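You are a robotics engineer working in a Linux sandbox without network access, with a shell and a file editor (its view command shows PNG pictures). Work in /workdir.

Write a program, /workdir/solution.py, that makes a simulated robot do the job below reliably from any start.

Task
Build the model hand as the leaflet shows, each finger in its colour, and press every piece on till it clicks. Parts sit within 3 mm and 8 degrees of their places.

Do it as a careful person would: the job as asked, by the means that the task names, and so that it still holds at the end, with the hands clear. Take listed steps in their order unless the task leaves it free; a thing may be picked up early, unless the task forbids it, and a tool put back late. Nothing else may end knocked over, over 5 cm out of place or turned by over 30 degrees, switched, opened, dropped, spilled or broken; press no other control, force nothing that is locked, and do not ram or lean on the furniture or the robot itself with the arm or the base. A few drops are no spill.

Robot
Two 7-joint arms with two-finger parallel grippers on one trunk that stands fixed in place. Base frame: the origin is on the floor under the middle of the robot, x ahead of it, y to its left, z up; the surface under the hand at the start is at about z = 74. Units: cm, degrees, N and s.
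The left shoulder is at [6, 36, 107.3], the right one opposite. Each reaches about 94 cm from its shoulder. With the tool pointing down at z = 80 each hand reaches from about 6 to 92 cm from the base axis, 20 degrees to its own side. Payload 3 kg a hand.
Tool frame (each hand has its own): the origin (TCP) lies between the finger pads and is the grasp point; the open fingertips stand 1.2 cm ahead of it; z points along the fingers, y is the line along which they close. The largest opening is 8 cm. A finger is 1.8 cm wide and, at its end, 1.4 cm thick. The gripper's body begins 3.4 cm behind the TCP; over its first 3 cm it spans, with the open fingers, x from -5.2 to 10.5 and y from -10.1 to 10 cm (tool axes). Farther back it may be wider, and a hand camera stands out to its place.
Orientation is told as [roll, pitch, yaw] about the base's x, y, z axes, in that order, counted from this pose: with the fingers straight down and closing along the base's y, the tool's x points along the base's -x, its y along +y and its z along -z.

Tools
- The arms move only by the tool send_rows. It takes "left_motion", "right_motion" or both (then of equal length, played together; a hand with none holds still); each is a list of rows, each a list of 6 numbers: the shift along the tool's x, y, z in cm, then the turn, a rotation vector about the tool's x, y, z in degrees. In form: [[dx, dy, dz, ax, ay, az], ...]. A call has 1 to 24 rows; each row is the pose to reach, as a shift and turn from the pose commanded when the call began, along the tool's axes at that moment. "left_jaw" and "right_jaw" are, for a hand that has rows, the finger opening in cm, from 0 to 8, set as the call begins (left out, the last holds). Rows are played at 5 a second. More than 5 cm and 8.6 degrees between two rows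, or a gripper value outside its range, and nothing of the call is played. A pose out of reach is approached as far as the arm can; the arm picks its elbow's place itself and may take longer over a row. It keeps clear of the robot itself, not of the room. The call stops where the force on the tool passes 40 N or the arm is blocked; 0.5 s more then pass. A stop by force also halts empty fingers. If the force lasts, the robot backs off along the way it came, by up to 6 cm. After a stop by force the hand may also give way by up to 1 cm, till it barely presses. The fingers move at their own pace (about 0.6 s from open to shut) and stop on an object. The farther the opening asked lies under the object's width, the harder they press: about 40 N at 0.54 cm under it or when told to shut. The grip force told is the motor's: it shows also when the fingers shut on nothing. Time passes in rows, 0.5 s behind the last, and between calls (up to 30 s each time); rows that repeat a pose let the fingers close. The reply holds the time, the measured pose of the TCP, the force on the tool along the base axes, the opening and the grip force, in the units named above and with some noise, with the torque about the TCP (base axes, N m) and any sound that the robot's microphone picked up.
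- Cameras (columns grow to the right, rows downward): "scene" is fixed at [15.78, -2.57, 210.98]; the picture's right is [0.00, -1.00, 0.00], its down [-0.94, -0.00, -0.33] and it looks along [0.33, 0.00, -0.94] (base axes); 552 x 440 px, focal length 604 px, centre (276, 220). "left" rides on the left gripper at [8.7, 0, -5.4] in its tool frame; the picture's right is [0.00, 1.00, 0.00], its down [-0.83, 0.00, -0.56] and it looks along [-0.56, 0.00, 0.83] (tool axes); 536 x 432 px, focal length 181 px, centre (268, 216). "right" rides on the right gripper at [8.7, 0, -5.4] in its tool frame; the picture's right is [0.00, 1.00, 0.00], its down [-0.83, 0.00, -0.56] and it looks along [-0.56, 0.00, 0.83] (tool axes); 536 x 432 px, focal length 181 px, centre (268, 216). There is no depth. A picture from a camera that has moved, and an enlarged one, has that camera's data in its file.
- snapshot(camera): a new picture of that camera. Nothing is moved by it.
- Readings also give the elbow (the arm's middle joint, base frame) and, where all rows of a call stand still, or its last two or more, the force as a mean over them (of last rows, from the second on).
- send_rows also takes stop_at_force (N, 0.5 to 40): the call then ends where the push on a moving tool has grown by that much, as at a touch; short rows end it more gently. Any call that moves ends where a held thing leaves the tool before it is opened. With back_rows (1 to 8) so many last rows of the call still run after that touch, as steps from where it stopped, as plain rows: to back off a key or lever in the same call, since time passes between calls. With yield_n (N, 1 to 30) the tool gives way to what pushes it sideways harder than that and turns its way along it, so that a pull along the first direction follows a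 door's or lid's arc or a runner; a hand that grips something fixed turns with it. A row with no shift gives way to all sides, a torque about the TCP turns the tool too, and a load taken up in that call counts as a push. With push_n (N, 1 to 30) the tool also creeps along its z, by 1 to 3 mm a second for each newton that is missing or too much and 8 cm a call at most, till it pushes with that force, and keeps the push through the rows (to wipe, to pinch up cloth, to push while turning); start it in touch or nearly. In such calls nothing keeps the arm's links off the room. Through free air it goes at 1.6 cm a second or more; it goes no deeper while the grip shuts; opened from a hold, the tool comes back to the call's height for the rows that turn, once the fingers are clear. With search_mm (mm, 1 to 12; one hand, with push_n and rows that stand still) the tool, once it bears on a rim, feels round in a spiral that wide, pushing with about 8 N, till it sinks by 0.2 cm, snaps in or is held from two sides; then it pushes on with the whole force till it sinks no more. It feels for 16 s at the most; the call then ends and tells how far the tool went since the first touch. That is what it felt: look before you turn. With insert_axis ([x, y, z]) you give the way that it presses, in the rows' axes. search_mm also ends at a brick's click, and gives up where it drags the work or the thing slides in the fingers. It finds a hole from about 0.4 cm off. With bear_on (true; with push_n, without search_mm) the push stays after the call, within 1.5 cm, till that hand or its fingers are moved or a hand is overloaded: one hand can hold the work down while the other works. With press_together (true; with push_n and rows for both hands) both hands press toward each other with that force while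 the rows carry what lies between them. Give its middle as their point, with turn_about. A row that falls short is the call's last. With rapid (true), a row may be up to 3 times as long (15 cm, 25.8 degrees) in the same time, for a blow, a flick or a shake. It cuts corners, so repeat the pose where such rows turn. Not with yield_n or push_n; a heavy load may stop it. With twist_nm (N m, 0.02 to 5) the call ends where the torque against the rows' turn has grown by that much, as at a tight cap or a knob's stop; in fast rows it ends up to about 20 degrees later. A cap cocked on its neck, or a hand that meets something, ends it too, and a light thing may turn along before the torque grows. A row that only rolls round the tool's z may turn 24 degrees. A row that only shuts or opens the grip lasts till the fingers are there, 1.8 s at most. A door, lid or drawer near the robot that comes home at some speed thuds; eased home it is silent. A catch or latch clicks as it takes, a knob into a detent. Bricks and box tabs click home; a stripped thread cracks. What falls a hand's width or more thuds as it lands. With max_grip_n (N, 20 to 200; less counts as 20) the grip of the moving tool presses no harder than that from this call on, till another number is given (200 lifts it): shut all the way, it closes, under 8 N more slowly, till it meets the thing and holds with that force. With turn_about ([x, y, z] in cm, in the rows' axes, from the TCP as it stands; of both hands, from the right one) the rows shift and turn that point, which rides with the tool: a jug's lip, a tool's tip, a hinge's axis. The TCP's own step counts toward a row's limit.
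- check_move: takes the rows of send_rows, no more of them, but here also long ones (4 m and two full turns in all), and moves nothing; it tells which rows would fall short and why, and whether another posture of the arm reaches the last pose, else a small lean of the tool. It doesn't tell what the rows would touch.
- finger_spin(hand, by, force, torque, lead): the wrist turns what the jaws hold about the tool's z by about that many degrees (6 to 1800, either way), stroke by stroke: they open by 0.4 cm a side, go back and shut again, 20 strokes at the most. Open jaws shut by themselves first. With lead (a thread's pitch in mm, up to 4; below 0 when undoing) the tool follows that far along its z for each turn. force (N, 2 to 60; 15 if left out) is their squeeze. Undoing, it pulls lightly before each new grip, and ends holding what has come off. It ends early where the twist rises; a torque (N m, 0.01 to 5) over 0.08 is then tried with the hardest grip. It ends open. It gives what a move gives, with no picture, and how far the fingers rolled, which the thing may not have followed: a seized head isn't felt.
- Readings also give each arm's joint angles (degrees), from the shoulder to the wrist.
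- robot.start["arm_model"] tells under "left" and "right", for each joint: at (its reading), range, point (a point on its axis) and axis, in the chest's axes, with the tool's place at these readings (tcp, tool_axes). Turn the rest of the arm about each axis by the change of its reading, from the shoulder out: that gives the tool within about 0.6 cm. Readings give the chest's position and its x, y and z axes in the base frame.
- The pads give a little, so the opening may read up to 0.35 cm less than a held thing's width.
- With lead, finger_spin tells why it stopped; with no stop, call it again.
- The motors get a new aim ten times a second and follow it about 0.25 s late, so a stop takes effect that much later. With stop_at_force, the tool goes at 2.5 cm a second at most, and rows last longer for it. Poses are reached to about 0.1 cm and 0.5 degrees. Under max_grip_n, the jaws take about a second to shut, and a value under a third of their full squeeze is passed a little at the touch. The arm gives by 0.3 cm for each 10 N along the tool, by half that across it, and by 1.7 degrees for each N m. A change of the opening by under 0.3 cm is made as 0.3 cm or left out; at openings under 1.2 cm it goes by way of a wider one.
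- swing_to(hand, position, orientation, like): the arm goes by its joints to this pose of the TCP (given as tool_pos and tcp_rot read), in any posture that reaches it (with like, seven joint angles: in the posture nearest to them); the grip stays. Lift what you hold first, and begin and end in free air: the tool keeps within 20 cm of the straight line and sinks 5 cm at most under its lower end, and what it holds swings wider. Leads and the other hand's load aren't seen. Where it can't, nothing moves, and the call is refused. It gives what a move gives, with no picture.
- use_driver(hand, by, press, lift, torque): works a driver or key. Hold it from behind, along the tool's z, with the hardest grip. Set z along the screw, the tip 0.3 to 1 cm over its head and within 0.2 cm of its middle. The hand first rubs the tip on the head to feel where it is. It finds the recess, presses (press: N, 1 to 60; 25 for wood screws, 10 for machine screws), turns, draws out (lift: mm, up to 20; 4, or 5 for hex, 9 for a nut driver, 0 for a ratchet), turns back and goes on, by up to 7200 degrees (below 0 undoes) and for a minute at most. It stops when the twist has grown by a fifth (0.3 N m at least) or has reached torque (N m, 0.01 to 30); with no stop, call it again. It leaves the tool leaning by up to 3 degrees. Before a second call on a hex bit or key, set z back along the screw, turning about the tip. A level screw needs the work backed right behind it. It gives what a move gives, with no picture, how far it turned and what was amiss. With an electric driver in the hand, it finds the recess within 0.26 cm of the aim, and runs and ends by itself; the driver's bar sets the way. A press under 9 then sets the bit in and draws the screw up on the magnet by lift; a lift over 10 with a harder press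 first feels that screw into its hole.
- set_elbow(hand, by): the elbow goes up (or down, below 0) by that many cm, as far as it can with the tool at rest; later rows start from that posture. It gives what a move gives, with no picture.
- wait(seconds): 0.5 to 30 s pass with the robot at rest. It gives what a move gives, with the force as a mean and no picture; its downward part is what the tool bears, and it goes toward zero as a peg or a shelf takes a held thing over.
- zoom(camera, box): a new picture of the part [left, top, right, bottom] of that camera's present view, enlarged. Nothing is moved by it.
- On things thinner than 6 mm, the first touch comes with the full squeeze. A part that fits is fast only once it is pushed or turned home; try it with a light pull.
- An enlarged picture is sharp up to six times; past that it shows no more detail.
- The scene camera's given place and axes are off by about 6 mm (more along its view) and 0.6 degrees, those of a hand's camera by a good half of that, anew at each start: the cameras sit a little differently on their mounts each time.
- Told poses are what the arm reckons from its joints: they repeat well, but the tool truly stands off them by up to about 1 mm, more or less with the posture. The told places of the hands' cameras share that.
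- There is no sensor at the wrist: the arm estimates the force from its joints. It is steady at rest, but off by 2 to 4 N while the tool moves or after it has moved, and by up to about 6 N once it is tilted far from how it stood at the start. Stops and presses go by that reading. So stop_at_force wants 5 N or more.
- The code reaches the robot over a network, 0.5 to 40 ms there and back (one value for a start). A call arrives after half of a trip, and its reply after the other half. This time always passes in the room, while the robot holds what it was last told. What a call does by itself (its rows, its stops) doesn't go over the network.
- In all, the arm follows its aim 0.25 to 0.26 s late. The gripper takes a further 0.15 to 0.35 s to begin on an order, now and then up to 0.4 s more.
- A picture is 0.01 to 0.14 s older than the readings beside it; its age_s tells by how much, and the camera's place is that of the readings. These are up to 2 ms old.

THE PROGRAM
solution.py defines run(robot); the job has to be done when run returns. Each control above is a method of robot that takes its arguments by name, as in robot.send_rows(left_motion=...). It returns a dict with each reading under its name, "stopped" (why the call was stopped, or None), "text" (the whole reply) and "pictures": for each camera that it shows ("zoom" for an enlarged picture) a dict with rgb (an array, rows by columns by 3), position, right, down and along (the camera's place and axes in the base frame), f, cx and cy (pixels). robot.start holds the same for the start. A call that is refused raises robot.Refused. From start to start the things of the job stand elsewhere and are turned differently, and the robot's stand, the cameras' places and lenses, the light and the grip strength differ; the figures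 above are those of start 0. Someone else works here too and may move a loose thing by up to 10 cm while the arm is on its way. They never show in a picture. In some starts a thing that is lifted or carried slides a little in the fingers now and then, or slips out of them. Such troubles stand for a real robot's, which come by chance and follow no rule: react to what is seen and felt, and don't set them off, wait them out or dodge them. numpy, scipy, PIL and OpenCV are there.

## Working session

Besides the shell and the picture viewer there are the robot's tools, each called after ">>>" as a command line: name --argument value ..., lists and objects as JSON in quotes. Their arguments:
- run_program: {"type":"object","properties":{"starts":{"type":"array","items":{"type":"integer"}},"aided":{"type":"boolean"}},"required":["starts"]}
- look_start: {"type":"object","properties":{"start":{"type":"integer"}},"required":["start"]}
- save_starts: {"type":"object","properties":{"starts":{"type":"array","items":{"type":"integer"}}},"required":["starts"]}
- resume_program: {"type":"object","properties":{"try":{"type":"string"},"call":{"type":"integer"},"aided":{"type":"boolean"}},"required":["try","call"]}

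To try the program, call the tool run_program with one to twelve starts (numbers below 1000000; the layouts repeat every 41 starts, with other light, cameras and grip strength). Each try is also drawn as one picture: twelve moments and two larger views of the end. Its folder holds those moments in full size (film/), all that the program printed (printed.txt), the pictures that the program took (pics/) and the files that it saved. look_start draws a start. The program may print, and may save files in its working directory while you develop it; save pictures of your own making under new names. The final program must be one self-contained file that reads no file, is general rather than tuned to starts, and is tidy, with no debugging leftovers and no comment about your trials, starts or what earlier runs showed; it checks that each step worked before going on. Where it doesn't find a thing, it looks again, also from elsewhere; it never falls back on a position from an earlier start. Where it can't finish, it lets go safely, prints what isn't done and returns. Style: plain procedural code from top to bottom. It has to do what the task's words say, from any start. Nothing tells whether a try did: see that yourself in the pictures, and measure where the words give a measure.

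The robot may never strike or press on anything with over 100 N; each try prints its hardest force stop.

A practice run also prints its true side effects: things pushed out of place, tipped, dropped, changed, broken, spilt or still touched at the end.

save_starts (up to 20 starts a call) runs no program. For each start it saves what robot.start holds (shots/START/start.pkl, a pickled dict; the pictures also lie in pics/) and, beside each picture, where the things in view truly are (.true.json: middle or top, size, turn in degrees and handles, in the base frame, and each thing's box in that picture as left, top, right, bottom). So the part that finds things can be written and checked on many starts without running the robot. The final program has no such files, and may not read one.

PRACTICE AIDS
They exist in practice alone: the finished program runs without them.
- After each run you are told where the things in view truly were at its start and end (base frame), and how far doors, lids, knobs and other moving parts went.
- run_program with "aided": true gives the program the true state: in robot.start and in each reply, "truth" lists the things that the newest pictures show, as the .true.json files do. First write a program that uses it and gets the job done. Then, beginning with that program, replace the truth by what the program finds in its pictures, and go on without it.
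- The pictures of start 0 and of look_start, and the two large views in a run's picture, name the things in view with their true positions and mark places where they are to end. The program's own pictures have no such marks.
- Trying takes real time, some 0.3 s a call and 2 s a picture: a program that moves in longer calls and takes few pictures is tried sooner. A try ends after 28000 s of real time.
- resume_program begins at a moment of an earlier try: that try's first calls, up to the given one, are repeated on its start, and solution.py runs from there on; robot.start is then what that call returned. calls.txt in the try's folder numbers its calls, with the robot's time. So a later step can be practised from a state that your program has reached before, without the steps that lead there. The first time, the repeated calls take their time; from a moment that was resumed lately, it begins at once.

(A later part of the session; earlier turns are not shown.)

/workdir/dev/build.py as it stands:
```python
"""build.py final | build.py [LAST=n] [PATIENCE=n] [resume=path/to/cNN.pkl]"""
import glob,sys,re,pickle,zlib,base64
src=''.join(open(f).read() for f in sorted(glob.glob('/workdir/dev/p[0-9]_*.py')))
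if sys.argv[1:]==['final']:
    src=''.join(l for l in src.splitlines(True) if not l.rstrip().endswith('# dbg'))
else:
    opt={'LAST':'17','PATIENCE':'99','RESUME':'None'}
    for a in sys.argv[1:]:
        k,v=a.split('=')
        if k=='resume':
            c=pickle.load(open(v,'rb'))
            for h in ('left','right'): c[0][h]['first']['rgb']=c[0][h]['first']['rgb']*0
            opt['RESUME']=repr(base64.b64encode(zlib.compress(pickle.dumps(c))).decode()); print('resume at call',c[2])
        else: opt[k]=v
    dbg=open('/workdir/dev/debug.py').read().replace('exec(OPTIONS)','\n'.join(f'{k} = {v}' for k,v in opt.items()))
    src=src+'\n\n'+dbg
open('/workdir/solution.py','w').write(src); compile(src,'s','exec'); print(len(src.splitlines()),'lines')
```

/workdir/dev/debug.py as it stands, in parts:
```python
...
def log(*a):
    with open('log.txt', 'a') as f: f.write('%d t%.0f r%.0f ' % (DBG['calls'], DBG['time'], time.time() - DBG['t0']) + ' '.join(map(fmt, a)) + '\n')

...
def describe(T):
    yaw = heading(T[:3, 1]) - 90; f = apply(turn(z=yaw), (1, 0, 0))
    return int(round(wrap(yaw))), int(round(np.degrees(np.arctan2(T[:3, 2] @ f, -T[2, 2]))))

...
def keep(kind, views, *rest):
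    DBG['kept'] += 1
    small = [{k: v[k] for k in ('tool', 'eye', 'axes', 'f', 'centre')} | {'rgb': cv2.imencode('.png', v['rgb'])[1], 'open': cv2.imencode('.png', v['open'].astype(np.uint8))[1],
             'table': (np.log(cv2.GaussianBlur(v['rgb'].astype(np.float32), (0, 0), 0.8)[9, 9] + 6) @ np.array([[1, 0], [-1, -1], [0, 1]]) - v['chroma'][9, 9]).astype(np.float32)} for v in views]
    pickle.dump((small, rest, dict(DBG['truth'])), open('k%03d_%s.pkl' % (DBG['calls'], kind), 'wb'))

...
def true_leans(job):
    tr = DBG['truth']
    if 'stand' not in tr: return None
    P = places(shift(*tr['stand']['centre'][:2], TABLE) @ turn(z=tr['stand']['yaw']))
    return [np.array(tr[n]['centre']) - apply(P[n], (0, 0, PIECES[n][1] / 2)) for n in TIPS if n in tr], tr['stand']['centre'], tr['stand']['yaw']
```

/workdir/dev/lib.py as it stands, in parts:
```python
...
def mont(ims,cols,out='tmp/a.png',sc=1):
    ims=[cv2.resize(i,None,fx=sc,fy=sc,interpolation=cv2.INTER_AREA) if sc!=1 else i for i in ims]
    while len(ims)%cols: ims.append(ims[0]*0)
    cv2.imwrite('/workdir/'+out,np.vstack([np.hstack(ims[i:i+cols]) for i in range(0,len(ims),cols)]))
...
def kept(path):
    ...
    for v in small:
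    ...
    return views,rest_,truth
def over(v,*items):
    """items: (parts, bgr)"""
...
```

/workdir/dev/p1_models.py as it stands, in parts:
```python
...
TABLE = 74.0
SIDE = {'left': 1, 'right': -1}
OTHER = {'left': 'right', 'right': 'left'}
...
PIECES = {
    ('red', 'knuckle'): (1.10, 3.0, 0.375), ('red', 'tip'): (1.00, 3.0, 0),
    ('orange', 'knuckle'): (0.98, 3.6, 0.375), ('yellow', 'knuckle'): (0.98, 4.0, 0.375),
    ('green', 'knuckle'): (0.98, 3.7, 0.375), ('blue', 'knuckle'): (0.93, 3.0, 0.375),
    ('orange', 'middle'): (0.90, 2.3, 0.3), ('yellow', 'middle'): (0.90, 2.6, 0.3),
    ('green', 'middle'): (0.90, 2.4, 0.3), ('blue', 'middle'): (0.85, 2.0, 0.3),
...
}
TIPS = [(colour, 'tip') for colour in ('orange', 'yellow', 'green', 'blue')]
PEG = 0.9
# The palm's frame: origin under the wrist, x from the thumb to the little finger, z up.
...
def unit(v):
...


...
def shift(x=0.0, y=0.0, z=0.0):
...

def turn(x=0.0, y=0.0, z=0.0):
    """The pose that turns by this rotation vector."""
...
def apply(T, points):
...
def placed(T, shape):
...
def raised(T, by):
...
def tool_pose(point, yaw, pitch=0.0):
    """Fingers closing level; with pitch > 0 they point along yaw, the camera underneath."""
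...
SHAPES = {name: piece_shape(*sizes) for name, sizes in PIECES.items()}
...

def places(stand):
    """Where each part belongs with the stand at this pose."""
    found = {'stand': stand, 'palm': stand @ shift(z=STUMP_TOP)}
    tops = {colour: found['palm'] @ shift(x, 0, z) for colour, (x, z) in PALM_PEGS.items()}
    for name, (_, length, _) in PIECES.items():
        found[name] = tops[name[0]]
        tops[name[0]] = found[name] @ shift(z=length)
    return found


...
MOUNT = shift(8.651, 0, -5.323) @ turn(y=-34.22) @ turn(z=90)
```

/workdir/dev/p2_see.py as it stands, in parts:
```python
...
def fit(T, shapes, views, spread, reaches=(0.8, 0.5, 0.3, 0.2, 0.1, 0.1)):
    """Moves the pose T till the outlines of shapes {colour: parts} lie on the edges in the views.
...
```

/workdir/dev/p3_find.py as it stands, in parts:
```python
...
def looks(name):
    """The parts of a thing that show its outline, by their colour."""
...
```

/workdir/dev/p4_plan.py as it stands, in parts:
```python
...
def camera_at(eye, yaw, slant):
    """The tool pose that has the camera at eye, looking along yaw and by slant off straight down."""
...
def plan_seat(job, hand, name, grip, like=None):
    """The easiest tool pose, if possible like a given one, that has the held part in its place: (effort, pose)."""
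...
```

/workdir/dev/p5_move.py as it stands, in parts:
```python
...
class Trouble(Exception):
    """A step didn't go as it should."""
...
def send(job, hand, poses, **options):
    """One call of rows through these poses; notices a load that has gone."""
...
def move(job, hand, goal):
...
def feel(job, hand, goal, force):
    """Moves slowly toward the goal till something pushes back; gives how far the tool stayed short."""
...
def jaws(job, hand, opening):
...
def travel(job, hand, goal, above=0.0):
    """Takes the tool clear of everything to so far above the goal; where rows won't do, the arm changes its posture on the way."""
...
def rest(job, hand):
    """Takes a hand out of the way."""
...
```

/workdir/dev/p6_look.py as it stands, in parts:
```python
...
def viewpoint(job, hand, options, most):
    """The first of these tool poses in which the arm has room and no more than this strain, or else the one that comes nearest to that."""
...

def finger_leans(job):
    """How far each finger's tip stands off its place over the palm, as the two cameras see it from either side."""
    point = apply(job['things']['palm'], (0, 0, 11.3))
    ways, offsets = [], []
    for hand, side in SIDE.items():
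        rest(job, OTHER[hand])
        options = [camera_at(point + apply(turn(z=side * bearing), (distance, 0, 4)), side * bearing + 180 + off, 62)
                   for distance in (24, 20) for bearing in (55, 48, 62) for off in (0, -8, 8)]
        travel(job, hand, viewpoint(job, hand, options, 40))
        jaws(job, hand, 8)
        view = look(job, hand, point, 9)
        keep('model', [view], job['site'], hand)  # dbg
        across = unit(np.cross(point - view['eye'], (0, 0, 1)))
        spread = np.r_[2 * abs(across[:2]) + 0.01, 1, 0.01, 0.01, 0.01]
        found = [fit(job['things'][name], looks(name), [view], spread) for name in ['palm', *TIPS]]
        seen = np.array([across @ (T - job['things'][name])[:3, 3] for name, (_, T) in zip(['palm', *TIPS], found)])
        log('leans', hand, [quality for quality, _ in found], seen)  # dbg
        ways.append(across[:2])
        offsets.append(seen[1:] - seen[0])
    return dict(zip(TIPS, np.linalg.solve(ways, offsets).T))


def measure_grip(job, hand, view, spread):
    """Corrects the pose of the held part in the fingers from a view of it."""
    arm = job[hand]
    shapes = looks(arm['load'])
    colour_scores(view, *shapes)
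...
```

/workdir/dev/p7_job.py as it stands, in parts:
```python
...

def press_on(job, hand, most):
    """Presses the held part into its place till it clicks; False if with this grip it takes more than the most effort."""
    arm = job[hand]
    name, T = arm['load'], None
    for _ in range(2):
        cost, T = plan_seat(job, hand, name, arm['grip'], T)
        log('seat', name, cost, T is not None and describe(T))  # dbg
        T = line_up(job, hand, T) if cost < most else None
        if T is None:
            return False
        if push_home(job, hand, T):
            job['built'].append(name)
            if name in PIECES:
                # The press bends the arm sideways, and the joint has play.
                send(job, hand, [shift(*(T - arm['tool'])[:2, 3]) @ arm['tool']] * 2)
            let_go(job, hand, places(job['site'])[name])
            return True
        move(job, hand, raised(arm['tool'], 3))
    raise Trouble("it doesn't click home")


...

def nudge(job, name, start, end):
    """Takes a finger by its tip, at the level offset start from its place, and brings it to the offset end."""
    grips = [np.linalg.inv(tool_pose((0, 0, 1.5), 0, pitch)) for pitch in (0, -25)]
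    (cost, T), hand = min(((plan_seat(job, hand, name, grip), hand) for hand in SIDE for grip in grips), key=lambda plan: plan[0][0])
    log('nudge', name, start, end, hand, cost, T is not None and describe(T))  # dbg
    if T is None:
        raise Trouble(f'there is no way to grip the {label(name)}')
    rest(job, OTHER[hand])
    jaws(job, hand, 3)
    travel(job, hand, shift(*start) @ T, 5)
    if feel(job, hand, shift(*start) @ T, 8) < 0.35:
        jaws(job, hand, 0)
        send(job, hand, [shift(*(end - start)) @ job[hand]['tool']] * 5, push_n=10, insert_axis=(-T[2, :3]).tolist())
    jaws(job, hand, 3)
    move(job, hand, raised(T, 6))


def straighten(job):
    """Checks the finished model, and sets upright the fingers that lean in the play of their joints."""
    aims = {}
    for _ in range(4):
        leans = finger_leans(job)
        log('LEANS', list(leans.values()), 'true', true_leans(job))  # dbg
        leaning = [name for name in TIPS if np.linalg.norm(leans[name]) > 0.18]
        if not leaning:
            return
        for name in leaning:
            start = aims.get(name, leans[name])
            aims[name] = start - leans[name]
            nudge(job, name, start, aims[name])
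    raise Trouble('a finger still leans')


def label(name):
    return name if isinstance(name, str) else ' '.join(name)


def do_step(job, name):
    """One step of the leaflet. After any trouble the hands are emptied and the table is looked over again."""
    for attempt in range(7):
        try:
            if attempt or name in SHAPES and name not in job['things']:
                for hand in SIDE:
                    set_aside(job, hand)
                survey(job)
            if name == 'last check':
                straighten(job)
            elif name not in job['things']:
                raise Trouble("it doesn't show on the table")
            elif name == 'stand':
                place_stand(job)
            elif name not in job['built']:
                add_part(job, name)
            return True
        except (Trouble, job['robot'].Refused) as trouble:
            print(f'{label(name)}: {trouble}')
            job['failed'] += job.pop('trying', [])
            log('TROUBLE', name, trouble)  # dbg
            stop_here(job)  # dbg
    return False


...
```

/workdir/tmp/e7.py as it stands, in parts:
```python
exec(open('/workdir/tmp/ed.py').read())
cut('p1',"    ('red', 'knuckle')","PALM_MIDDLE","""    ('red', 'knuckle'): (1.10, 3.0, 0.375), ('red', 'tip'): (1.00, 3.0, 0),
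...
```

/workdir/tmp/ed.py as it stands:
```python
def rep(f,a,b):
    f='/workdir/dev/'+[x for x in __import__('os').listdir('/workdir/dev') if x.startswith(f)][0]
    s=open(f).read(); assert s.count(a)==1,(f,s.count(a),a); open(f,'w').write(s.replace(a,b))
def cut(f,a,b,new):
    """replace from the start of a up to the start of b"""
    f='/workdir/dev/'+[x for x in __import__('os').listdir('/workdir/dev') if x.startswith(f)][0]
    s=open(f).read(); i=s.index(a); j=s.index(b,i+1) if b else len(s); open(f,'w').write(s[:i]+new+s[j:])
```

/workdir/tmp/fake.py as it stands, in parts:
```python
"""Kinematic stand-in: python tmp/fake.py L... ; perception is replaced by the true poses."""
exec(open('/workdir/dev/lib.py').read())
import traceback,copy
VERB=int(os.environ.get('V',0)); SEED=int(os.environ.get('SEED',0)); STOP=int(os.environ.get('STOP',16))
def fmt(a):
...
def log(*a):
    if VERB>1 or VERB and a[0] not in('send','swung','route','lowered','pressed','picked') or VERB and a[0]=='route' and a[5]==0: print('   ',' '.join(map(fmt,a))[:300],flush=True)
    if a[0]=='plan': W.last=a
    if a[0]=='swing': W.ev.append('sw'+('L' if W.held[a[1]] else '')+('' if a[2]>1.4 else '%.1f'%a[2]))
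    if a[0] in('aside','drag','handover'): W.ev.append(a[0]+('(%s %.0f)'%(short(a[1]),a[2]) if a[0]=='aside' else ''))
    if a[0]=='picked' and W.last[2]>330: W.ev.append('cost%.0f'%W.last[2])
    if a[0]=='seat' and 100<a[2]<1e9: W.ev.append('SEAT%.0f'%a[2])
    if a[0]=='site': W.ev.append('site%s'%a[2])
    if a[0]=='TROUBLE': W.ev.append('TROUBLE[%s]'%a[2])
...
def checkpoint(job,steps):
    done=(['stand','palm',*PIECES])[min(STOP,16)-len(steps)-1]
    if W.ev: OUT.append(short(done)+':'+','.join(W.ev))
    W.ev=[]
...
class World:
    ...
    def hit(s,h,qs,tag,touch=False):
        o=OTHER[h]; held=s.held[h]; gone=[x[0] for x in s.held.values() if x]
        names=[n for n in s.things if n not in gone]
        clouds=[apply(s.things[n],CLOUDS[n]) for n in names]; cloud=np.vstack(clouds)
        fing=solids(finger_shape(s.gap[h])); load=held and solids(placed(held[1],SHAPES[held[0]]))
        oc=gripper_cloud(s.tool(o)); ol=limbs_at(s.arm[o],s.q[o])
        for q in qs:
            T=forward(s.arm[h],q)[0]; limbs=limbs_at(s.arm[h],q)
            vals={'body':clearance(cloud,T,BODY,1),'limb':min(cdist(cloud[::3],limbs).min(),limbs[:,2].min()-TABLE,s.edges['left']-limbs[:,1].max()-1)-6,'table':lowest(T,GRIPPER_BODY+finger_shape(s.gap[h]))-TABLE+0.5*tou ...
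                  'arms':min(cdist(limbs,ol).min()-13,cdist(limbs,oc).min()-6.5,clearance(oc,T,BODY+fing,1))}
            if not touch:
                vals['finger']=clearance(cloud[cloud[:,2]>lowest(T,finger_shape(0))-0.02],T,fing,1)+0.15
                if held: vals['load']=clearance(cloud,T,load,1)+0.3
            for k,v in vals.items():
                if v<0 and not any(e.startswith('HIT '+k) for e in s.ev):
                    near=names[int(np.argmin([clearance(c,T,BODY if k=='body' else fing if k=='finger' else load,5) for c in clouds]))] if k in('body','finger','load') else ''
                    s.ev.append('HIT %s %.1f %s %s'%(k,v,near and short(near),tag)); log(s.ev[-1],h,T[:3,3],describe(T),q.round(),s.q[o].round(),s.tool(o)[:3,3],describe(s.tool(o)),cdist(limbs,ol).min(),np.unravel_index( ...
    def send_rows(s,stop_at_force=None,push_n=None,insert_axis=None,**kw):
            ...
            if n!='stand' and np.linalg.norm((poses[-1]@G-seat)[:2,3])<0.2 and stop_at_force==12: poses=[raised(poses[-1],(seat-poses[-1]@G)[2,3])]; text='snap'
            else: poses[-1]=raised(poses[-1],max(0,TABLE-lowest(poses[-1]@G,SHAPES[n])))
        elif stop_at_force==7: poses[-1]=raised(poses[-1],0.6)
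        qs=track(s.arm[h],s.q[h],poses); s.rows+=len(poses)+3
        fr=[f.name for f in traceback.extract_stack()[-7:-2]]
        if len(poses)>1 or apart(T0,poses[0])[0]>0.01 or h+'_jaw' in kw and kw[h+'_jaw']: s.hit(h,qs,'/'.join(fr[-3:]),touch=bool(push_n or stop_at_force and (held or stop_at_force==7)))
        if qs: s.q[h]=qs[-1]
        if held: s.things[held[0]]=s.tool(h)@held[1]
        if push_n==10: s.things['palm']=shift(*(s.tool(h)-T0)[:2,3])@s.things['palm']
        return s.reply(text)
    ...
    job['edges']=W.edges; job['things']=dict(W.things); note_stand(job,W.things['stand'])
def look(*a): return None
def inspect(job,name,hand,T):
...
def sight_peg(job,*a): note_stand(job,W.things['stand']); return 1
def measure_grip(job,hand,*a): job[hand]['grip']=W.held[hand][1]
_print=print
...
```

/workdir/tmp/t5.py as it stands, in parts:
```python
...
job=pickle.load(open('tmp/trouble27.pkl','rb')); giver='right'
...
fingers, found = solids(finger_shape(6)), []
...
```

View /workdir/tmp/a.png

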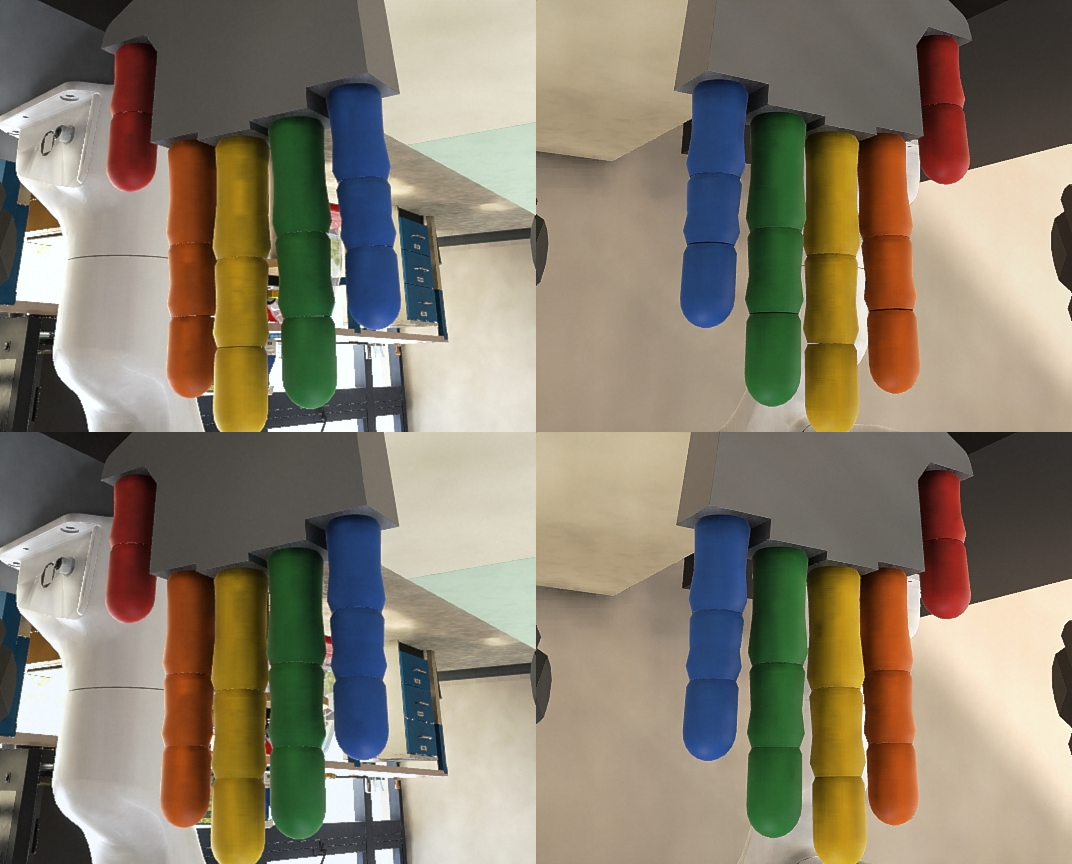

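```bash
cd /workdir; grep -n "def views_of\|def load" tmp/*.py dev/lib.py | head; sed -n 1,25p tmp/sg.py
```

```text
tmp/sv.py:4:def load(f):
exec(open('/workdir/dev/lib.py').read())
run=sys.argv[1]; ims=[]
for k in sys.argv[2:]:
    for kind in ('stand','grip'):
        f=f'/workdir/runs/{run}/k{int(k):03d}_{kind}.pkl'
        if not os.path.exists(f): continue
        (v,),r,tr=kept(f); v['rgb']=(v['rgb']*(0.6+0.4*v['open'][...,None])).astype(np.uint8)
        if kind=='grip': n,g0,g1=r; ims.append(over(v,(placed(g0,SHAPES[n]),(0,255,0)),(placed(g1,SHAPES[n]),(255,0,255))))
        else: s0,s1,sh=r; ims.append(over(v,*[(placed(s1,ps),(255,0,255)) for ps in sh.values()]))
mont(ims,min(3,len(ims)))
```

```bash
cd /workdir; cat > tmp/ln.py <<'E'
exec(open('/workdir/dev/lib.py').read())
ims=[]
for r in sys.argv[1:]:
  fs=sorted(glob.glob(r+'/k*_model.pkl'),key=lambda f:int(os.path.basename(f)[1:].split('_')[0]))
  for pair in zip(fs[::2],fs[1::2]):
    ways=[];res={}
    for f in pair:
        (view,),(site,hand),tr=kept(f); P=places(site); point=apply(P['palm'],(0,0,11.3))
        across = unit(np.cross(point - view['eye'], (0, 0, 1)))
        spread = np.r_[2 * abs(across[:2]) + 0.01, 1, 0.01, 0.01, 0.01]
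        ways.append(across[:2])
        def off(T,sh,**k):
            q,S=fit(T,sh,[view],spread,**k); return q,across@(S-T)[:3,3],S
        tips=[off(P[n],looks(n)) for n in TIPS]
        kn=[off(P[n[0],'knuckle'],looks((n[0],'knuckle'))) for n in TIPS]
        a=off(P['palm'],{'any':SHAPES['palm'][:5]})
        a2=off(P['palm'],{'any':SHAPES['palm'][:5]},reaches=(0.5,0.3,0.2,0.1,0.1))
        M=places(np.eye(4)); allk={n[0]:placed(M[n],SHAPES[n]) for n in PIECES if n[1]=='knuckle'}
        b=off(site,dict(allk,any=placed(M['palm'],SHAPES['palm'][:5])))
        print(os.path.basename(f),hand,'palm q%.2f %.2f | %.2f | both q%.2f %.2f'%(a[0],a[1],a2[1],*b[:2]),'knuckles',np.array([k[1] for k in kn]),'tips',np.array([k[1] for k in tips]),np.array([k[0] for k in tips]))
        t=np.array([k[1] for k in tips])
        res.setdefault('palm',[]).append(t-a[1]); res.setdefault('both',[]).append(t-b[1]); res.setdefault('kn',[]).append(t-[k[1] for k in kn])
        ims.append(over(view,(placed(a[2],SHAPES['palm'][:5]),(255,0,255)),*[(placed(k[2],SHAPES[n]),(255,255,255)) for k,n in zip(tips,TIPS)]))
    for k,v in res.items(): print('   %5s'%k,np.linalg.solve(ways,v).T.round(2).tolist())
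    Q=places(shift(*tr['stand']['centre'][:2],TABLE)@turn(z=tr['stand']['yaw']))
    print('    true',[(np.array(tr[n]['centre'])-Q[n][:3,3])[:2].round(2).tolist() for n in TIPS])
mont(ims[:6],3 if len(ims)>4 else 2)
E
python tmp/ln.py runs/039_start112
```

```text
Traceback (most recent call last):
  File "/workdir/tmp/ln.py", line 8, in <module>
    (view,),(site,hand),tr=kept(f); P=places(site); point=apply(P['palm'],(0,0,11.3))
                           ~~~~^^^
  File "<string>", line 67, in kept
FileNotFoundError: [Errno 2] No such file or directory: '/workdir/runs/runs/039_start112/k648_model.pkl'
```

View /workdir/tmp/a.png

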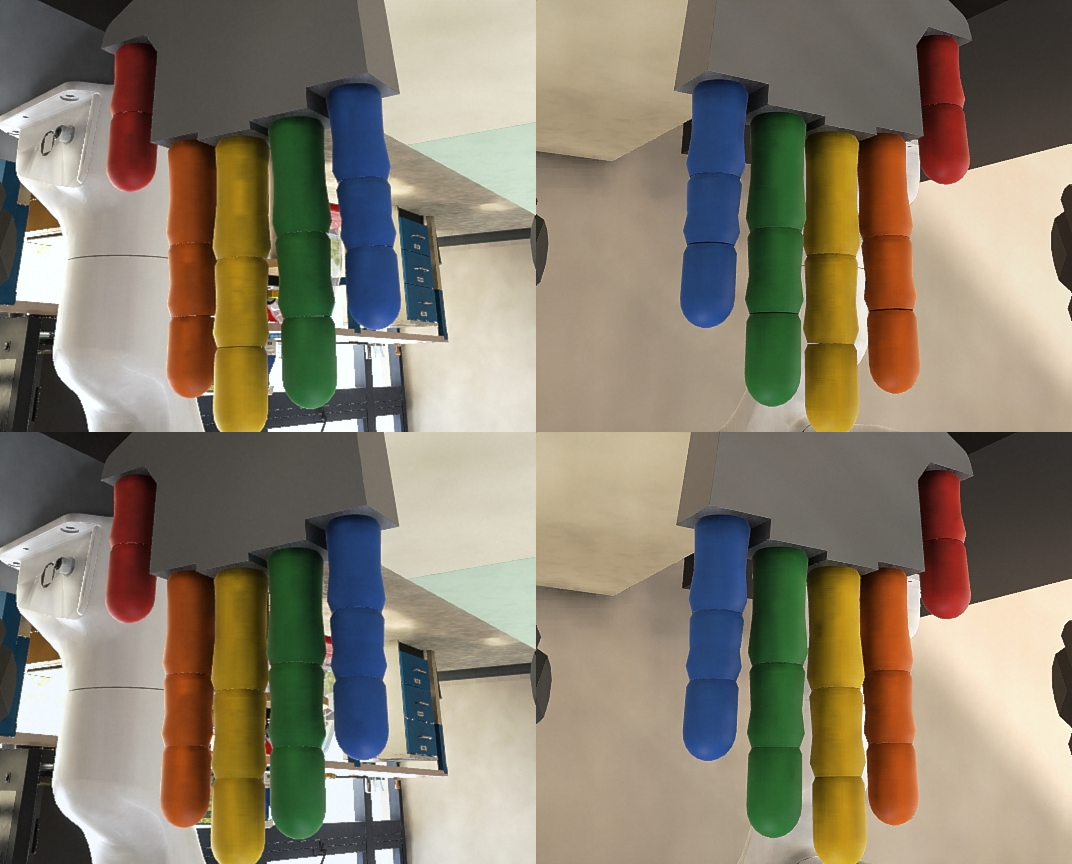

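```bash
cd /workdir; python tmp/ln.py /workdir/runs/039_start112
```

```text
k648_model.pkl left palm q0.40 -0.04 | -0.05 | both q0.47 -0.08 knuckles [ 0.03 -0.03 -0.13 -0.17] tips [-0.22 -0.09 -0.32 -0.32] [0.67 0.69 0.79 0.72]
k653_model.pkl right palm q0.41 -0.15 | -0.14 | both q0.54 -0.14 knuckles [-0.24 -0.14 -0.14 -0.12] tips [-0.29 -0.   -0.08 -0.07] [0.78 0.8  0.82 0.81]
    palm [[0.03, -0.29], [0.12, 0.08], [0.21, -0.19], [0.22, -0.18]]
    both [[-0.0, -0.26], [0.1, 0.11], [0.18, -0.15], [0.19, -0.15]]
      kn [[0.12, -0.27], [0.12, 0.06], [0.15, -0.11], [0.12, -0.09]]
    true [[0.15, -0.3], [0.15, 0.1], [0.25, -0.2], [0.15, -0.2]]
k701_model.pkl left palm q0.38 -0.05 | -0.07 | both q0.55 -0.07 knuckles [ 0.02 -0.05 -0.08 -0.12] tips [-0.11 -0.1  -0.07 -0.05] [0.78 0.67 0.79 0.77]
k707_model.pkl right palm q0.41 -0.14 | -0.14 | both q0.53 -0.15 knuckles [-0.28 -0.2  -0.13 -0.11] tips [-0.22 -0.2  -0.06 -0.04] [0.78 0.75 0.82 0.81]
    palm [[-0.01, -0.12], [-0.0, -0.09], [0.06, 0.06], [0.06, 0.1]]
    both [[-0.02, -0.1], [-0.01, -0.07], [0.06, 0.09], [0.06, 0.12]]
      kn [[0.11, -0.06], [0.03, -0.04], [0.04, 0.07], [0.01, 0.13]]
    true [[0.15, -0.1], [0.05, -0.1], [0.05, 0.0], [0.05, 0.1]]
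k753_model.pkl left palm q0.40 -0.06 | -0.07 | both q0.56 -0.06 knuckles [ 0.01 -0.04 -0.08 -0.12] tips [ 0.02 -0.04  0.01  0.01] [0.78 0.67 0.8  0.78]
k759_model.pkl right palm q0.42 -0.14 | -0.14 | both q0.53 -0.15 knuckles [-0.25 -0.19 -0.12 -0.12] tips [-0.2  -0.15 -0.05 -0.14] [0.78 0.75 0.82 0.81]
    palm [[-0.08, 0.02], [-0.02, 0.0], [0.01, 0.14], [-0.04, 0.06]]
    both [[-0.08, 0.03], [-0.01, 0.02], [0.02, 0.16], [-0.04, 0.07]]
      kn [[0.02, 0.05], [0.02, 0.03], [-0.01, 0.14], [-0.09, 0.09]]
    true [[0.05, 0.0], [0.05, 0.0], [0.05, 0.1], [-0.05, 0.0]]
```

```bash
cd /workdir; python - <<'E'
exec(open('/workdir/tmp/ed.py').read())
cut('p6','def finger_leans','def measure_grip','''def finger_leans(job):
    """How far each finger's tip stands off its place, by the line from knuckle to tip in views from either side."""
    things, ways, offsets = job['things'], [], []
    point = apply(things['palm'], (0, 0, 12.6))
    for hand, side in SIDE.items():
        rest(job, OTHER[hand])
        options = [camera_at(point + apply(turn(z=side * bearing), (distance, 0, 3)), side * bearing + 180 + off, 62)
                   for distance in (24, 20) for bearing in (55, 48, 62) for off in (0, -8, 8)]
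        travel(job, hand, viewpoint(job, hand, options, 40))
        jaws(job, hand, 8)
        view = look(job, hand, point, 9)
        keep('model', [view], job['site'], hand)  # dbg
        across = unit(np.cross(point - view['eye'], (0, 0, 1)))
        seen = {}
        for name in itertools.product(FINGERS, ('knuckle', 'tip')):
            quality, T = fit(things[name], looks(name), [view], np.r_[2 * abs(across[:2]) + 0.01, 1, 0.01, 0.01, 0.01])
            log('lean', name, quality)  # dbg
            if quality < 0.25:
                raise Trouble(f"the {label(name)} doesn't show in its place")
            seen[name] = across @ (T - things[name])[:3, 3]
        ways.append(across[:2])
        offsets.append([4 / 3 * (seen[colour, 'tip'] - seen[colour, 'knuckle']) for colour in FINGERS])
    return dict(zip(FINGERS, np.linalg.solve(ways, offsets).T))


''')
rep('p1',"TIPS = [(colour, 'tip') for colour in ('orange', 'yellow', 'green', 'blue')]\n","FINGERS = ('orange', 'yellow', 'green', 'blue')\n")
cut('p7','def nudge','def do_step','''def nudge(job, name, start, end):
    """Takes a finger by its tip, at the level offset start from its place, and brings it to the offset end."""
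    grips = [np.linalg.inv(tool_pose((0, 0, 1.5), 0, pitch)) for pitch in (0, -25)]
    (cost, T), hand = min(((plan_seat(job, hand, name, grip), hand) for hand in SIDE for grip in grips), key=lambda plan: plan[0][0])
    log('nudge', name, start, end, hand, cost, T is not None and describe(T))  # dbg
    if cost == np.inf:
        raise Trouble(f'there is no way to grip the {label(name)}')
    rest(job, OTHER[hand])
    jaws(job, hand, 3)
    travel(job, hand, shift(*start) @ T, 5)
    if feel(job, hand, shift(*start) @ T, 8) < 0.35:
        jaws(job, hand, 0)
        goal = shift(*(end - start)) @ job[hand]['tool']
        send(job, hand, [goal] * 3, push_n=10, insert_axis=(-T[2, :3]).tolist())
        bring_over(job, hand, goal)
    jaws(job, hand, 3)
    move(job, hand, raised(T, 6))


def straighten(job):
    """Checks the finished model, and sets upright the fingers that lean in the play of their joints."""
    aims = {}
    for _ in range(4):
        leans = finger_leans(job)
        log('LEANS', list(leans.values()), 'true', true_leans(job))  # dbg
        leaning = [colour for colour in FINGERS if np.linalg.norm(leans[colour]) > 0.19]
        if not leaning:
            return
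        for colour in leaning:
            start = aims.get(colour, leans[colour])
            aims[colour] = start - leans[colour]
            nudge(job, (colour, 'tip'), start, aims[colour])
    raise Trouble('a finger still leans')


''')
rep('p7',"""                # The press bends the arm sideways, and the joint has play.
                send(job, hand, [shift(*(T - arm['tool'])[:2, 3]) @ arm['tool']] * 2)
""","""                bring_over(job, hand, T)
""")
rep('p7',"def press_on(",'''def bring_over(job, hand, T):
    """Takes a tool that bears down on a piece level to over the pose T: pressing bends the arm sideways, and the joints have play."""
    for _ in range(2):
        miss = (T - job[hand]['tool'])[:2, 3]
        if np.linalg.norm(miss) > 0.06:
            send(job, hand, [shift(*miss) @ job[hand]['tool']] * 2)


def press_on(''')
rep('p1',"""def places(stand):""",'''def label(name):
    return name if isinstance(name, str) else ' '.join(name)


def places(stand):''')
s=open('dev/debug.py').read().replace("for n in TIPS if n in tr]","for n in [(c, 'tip') for c in FINGERS] if n in tr]"); open('dev/debug.py','w').write(s)
s=open('tmp/ln.py').read().replace("ims=[]\n","ims=[]; TIPS=[(c,'tip') for c in FINGERS]\n",1); open('tmp/ln.py','w').write(s)
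s=open('tmp/fake.py').read()
s=s.replace("os.environ.get('STOP',16)","os.environ.get('STOP',17)").replace("(['stand','palm',*PIECES])[min(STOP,16)-len(steps)-1]","(['stand','palm',*PIECES,'last check'])[min(STOP,17)-len(steps)-1]")
s=s.replace("def look(*a): return None","""def look(job,hand,*a): return {'eye':apply(job[hand]['tool'],MOUNT[:3,3])}
def true_leans(job): return ''
_leans=finger_leans
def finger_leans(job):
    global fit
    old=fit; fit=lambda T,*a:(1,T)
    try: found=_leans(job)
    finally: fit=old
    job['checks']=job.get('checks',0)+1
    return {c:v+(0.15,0.15)*np.array(job['checks']==1) for c,v in found.items()}""")
s=s.replace("if push_n==10: s.things['palm']","if push_n==10 and len(W.job['built'])==0: s.things['palm']")
s=s.replace("    if a[0]=='plan': W.last=a\n","    if a[0]=='plan': W.last=a\n    if a[0]=='nudge':\n        W.last=('',None,0)\n        if a[5]>100: W.ev.append('NUDGE%.0f'%a[5])\n")
s=s.replace("if not touch:\n                vals['finger']","if not touch and s.gap[h]>0:\n                vals['finger']")
open('tmp/fake.py','w').write(s)
E
grep -n "def short" -A2 dev/lib.py; cat tmp/all.sh; python dev/build.py PATIENCE=1 resume=runs/037_start112/c16.pkl; (python tmp/fake.py 30 > tmp/f1.txt 2>&1 &)
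```

```text
62:def short(n): return n if isinstance(n,str) else n[0][0]+n[1][0]
63-def describe(T):
64-    """yaw, pitch of a tool pose"""
#!/bin/bash
# all.sh out L... : the stand-in on these layouts, two at a time
export OMP_NUM_THREADS=1 OPENBLAS_NUM_THREADS=1
out=$1; shift; rm -rf /workdir/tmp/snap; mkdir -p /workdir/tmp/snap; cp /workdir/dev/p[0-9]_*.py /workdir/tmp/snap/
printf '%s\n' "$@" | SRC=/workdir/tmp/snap xargs -P 2 -n 1 python /workdir/tmp/fake.py > /workdir/tmp/$out 2>&1
sort -n -o /workdir/tmp/$out /workdir/tmp/$out
resume at call 640
1932 lines
```

>>> resume_program --try "037_start112" --call 640 --aided true

```text
start 112: the program ran to its end; ended at 977 s after 73 calls; force stops 0; side effects: none; picture: runs/040_start112/film.png
truly, at the start (base frame, cm): wrist stand middle [61.8, -5.3, 77.8], turned -81.0 degrees; printed palm middle [76.3, -15.2, 78.8], turned -125.0 degrees; red knuckle joint middle [49.8, -3.2, 75.0], turned 48.0 degrees; red finger tip middle [76.7, 25.3, 74.9], turned -118.0 degrees; orange knuckle joint middle [73.2, 6.3, 74.9], turned 155.0 degrees; orange finger joint middle [74.4, 0.2, 74.9], turned -124.0 degrees; orange finger tip middle [64.9, 37.0, 74.8], turned 16.0 degrees; yellow knuckle joint middle [44.6, 3.4, 74.9], turned -35.0 degrees; yellow finger joint middle [52.8, 14.4, 74.9], turned -167.0 degrees; yellow finger tip middle [50.0, -29.1, 74.8], turned -98.0 degrees; green knuckle joint middle [78.6, -32.8, 74.9], turned -90.0 degrees; green finger joint middle [64.3, 14.7, 75.8], turned 50.0 degrees; green finger tip middle [66.0, 21.2, 75.7], turned 128.0 degrees; blue knuckle joint middle [67.9, -29.3, 74.9], turned -152.0 degrees; blue finger joint middle [64.2, -40.8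, 74.8], turned 36.0 degrees; blue finger tip middle [45.6, 23.1, 74.7], turned 28.0 degrees
truly, at the end (base frame, cm): wrist stand middle [38.8, -9.9, 77.8], turned 0.0 degrees; printed palm middle [37.1, -9.9, 85.0], turned 0.0 degrees; red knuckle joint middle [32.1, -9.9, 85.8], turned 113.0 degrees; red finger tip middle [32.1, -10.0, 88.3], turned 97.0 degrees; orange knuckle joint middle [35.4, -9.9, 90.8], turned 111.0 degrees; orange finger joint middle [35.4, -9.9, 93.7], turned 108.0 degrees; orange finger tip middle [35.4, -9.9, 95.6], turned 104.0 degrees; yellow knuckle joint middle [37.7, -10.0, 91.3], turned -65.0 degrees; yellow finger joint middle [37.7, -10.0, 94.6], turned -104.0 degrees; yellow finger tip middle [37.7, -10.0, 96.7], turned -102.0 degrees; green knuckle joint middle [40.0, -9.9, 90.8], turned -92.0 degrees; green finger joint middle [40.0, -9.9, 93.9], turned -87.0 degrees; green finger tip middle [40.0, -9.9, 95.8], turned -74.0 degrees; blue knuckle joint middle [42.3, -9.9, 89.8], turned -89.0 degrees; blue finger joint middle [42.3, -9.9, 92.3], turned 63.0 degrees; blue finger tip middle [42.3, -9.9, 93.9], turned -86.0 degrees
The model hand is built.
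```

```bash
cd /workdir; grep -E 'LEANS|nudge|push_n|send (left|right) 2 \{\}' runs/040_start112/log.txt | sed -E 's/ +/ /g' | cut -c1-230; cat tmp/f1.txt
```

```text
644 t888 r2 send left 2 {} [ 43.3 -9.76 100.1 ] off [0.03 0. ] 2.74 [ 39 29 0 91 35 94 -138] ()
653 t898 r14 LEANS ([ 0.16 -0.32] [0.17 0.1 ] [ 0.2 -0.14] [ 0.16 -0.14]) true (([ 0.15 -0.3 0.1 ] [0.15 0.1 0.05] [ 0.25 -0.2 -0. ] [ 0.15 -0.2 0. ]) (38.80 -9.90 77.80) 0.00)
653 t898 r14 nudge (orange tip) [ 0.16 -0.32] [0. 0.] left 61.88 (18 0)
659 t908 r21 send left 2 {} [ 35.5 -10.22 100.91] off [0.09 0.36] 3.00 [ 36 4 22 123 -2 53 77] ()
662 t912 r29 send left 3 {push_n:10 insert_axis:(-0.00 -0.00 1.00)} [ 35.51 -10.07 95.82] off [0.17 0.32] 1.57 [ 36 9 22 126 -5 46 79] ()
663 t913 r32 send left 2 {} [35.42 -9.92 95.79] off [0.04 0.1 ] 1.57 [ 36 8 22 127 -5 45 79] ()
665 t916 r38 nudge (yellow tip) [0.17 0.1 ] [0. 0.] left 42.26 (-168 0)
671 t928 r52 send left 3 {push_n:10 insert_axis:(0.00 0.00 1.00)} [ 37.74 -10.03 96.88] off [0.07 0.3 ] 1.54 [ 27 10 29 123 -6 48 -108] ()
672 t928 r56 send left 2 {} [ 37.74 -10.03 96.88] off [0.06 0. ] 1.54 [ 27 10 29 123 -6 48 -108] ()
673 t930 r60 send left 2 {} [ 37.69 -10.04 96.87] off [0.03 0. ] 1.54 [ 27 10 29 123 -6 48 -108] ()
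675 t932 r66 nudge (green tip) [ 0.2 -0.14] [0. 0.] right 30.27 (180 0)
681 t941 r72 send right 2 {} [ 40.19 -10.07 101.05] off [0.07 0.15] 3.02 [ 24 -16 14 146 5 50 -146] ()
684 t946 r81 send right 3 {push_n:10 insert_axis:(0.00 0.00 1.00)} [40.08 -9.92 96.08] off [0.07 0.32] 1.54 [ 24 -11 14 149 4 42 -145] ()
685 t946 r86 send right 2 {} [40.08 -9.92 96.08] off [0.07 0. ] 1.54 [ 24 -11 14 149 4 42 -145] ()
686 t947 r90 send right 2 {} [40. -9.92 96.07] off [0.02 0. ] 1.54 [ 24 -11 14 149 4 42 -145] ()
688 t950 r97 nudge (blue tip) [ 0.16 -0.14] [0. 0.] right 66.02 (180 0)
690 t951 r98 send right 2 {} [ 39.91 -9.95 101.77] off [0.04 0.1 ] 3.02 [ 24 -17 13 145 5 52 -146] ()
691 t952 r99 send right 2 {} [ 42.52 -10.11 101.78] off [0.05 0.11] 3.02 [ 23 -14 12 142 3 51 -147] ()
692 t953 r99 send right 2 {} [ 42.41 -10.08 99.35] off [0.09 0.2 ] 3.02 [ 23 -11 12 144 3 47 -147] ()
695 t958 r108 send right 3 {push_n:10 insert_axis:(0.00 0.00 1.00)} [42.48 -9.87 94.22] off [0.13 0.22] 1.48 [ 23 -5 13 146 2 39 -146] ()
696 t959 r113 send right 2 {} [42.37 -9.92 94.22] off [0.01 0.14] 1.48 [ 23 -5 13 146 2 39 -146] ()
700 t962 r118 send right 2 {} [ 42.18 -10.01 102.42] off [0.07 0.1 ] 3.00 [ 24 -14 12 142 4 53 -147] ()
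711 t975 r130 LEANS ([0.05 0.03] [ 0.02 -0.08] [0.01 0.1 ] [0.02 0.12]) true (([0.05 0. 0. ] [ 0.05 -0.1 0.05] [ 0.05 0. -0. ] [0.05 0. 0. ]) (38.80 -9.90 77.80) 0.00)
30 built 15 67s | stand:site[ 39. -10.] | rk:HIT body -0.1 palm pick/travel/follow | ok:aside(ok 34),sw | bk:cost410,aside(bk 27) | ym:sw | ot:aside(ot 63) | yt:sw
```

```bash
cd /workdir; python dev/build.py PATIENCE=14; (SEED=5 bash tmp/all.sh all1.txt $(seq 0 40) > /dev/null 2>&1 &)
```

```text
1932 lines
```

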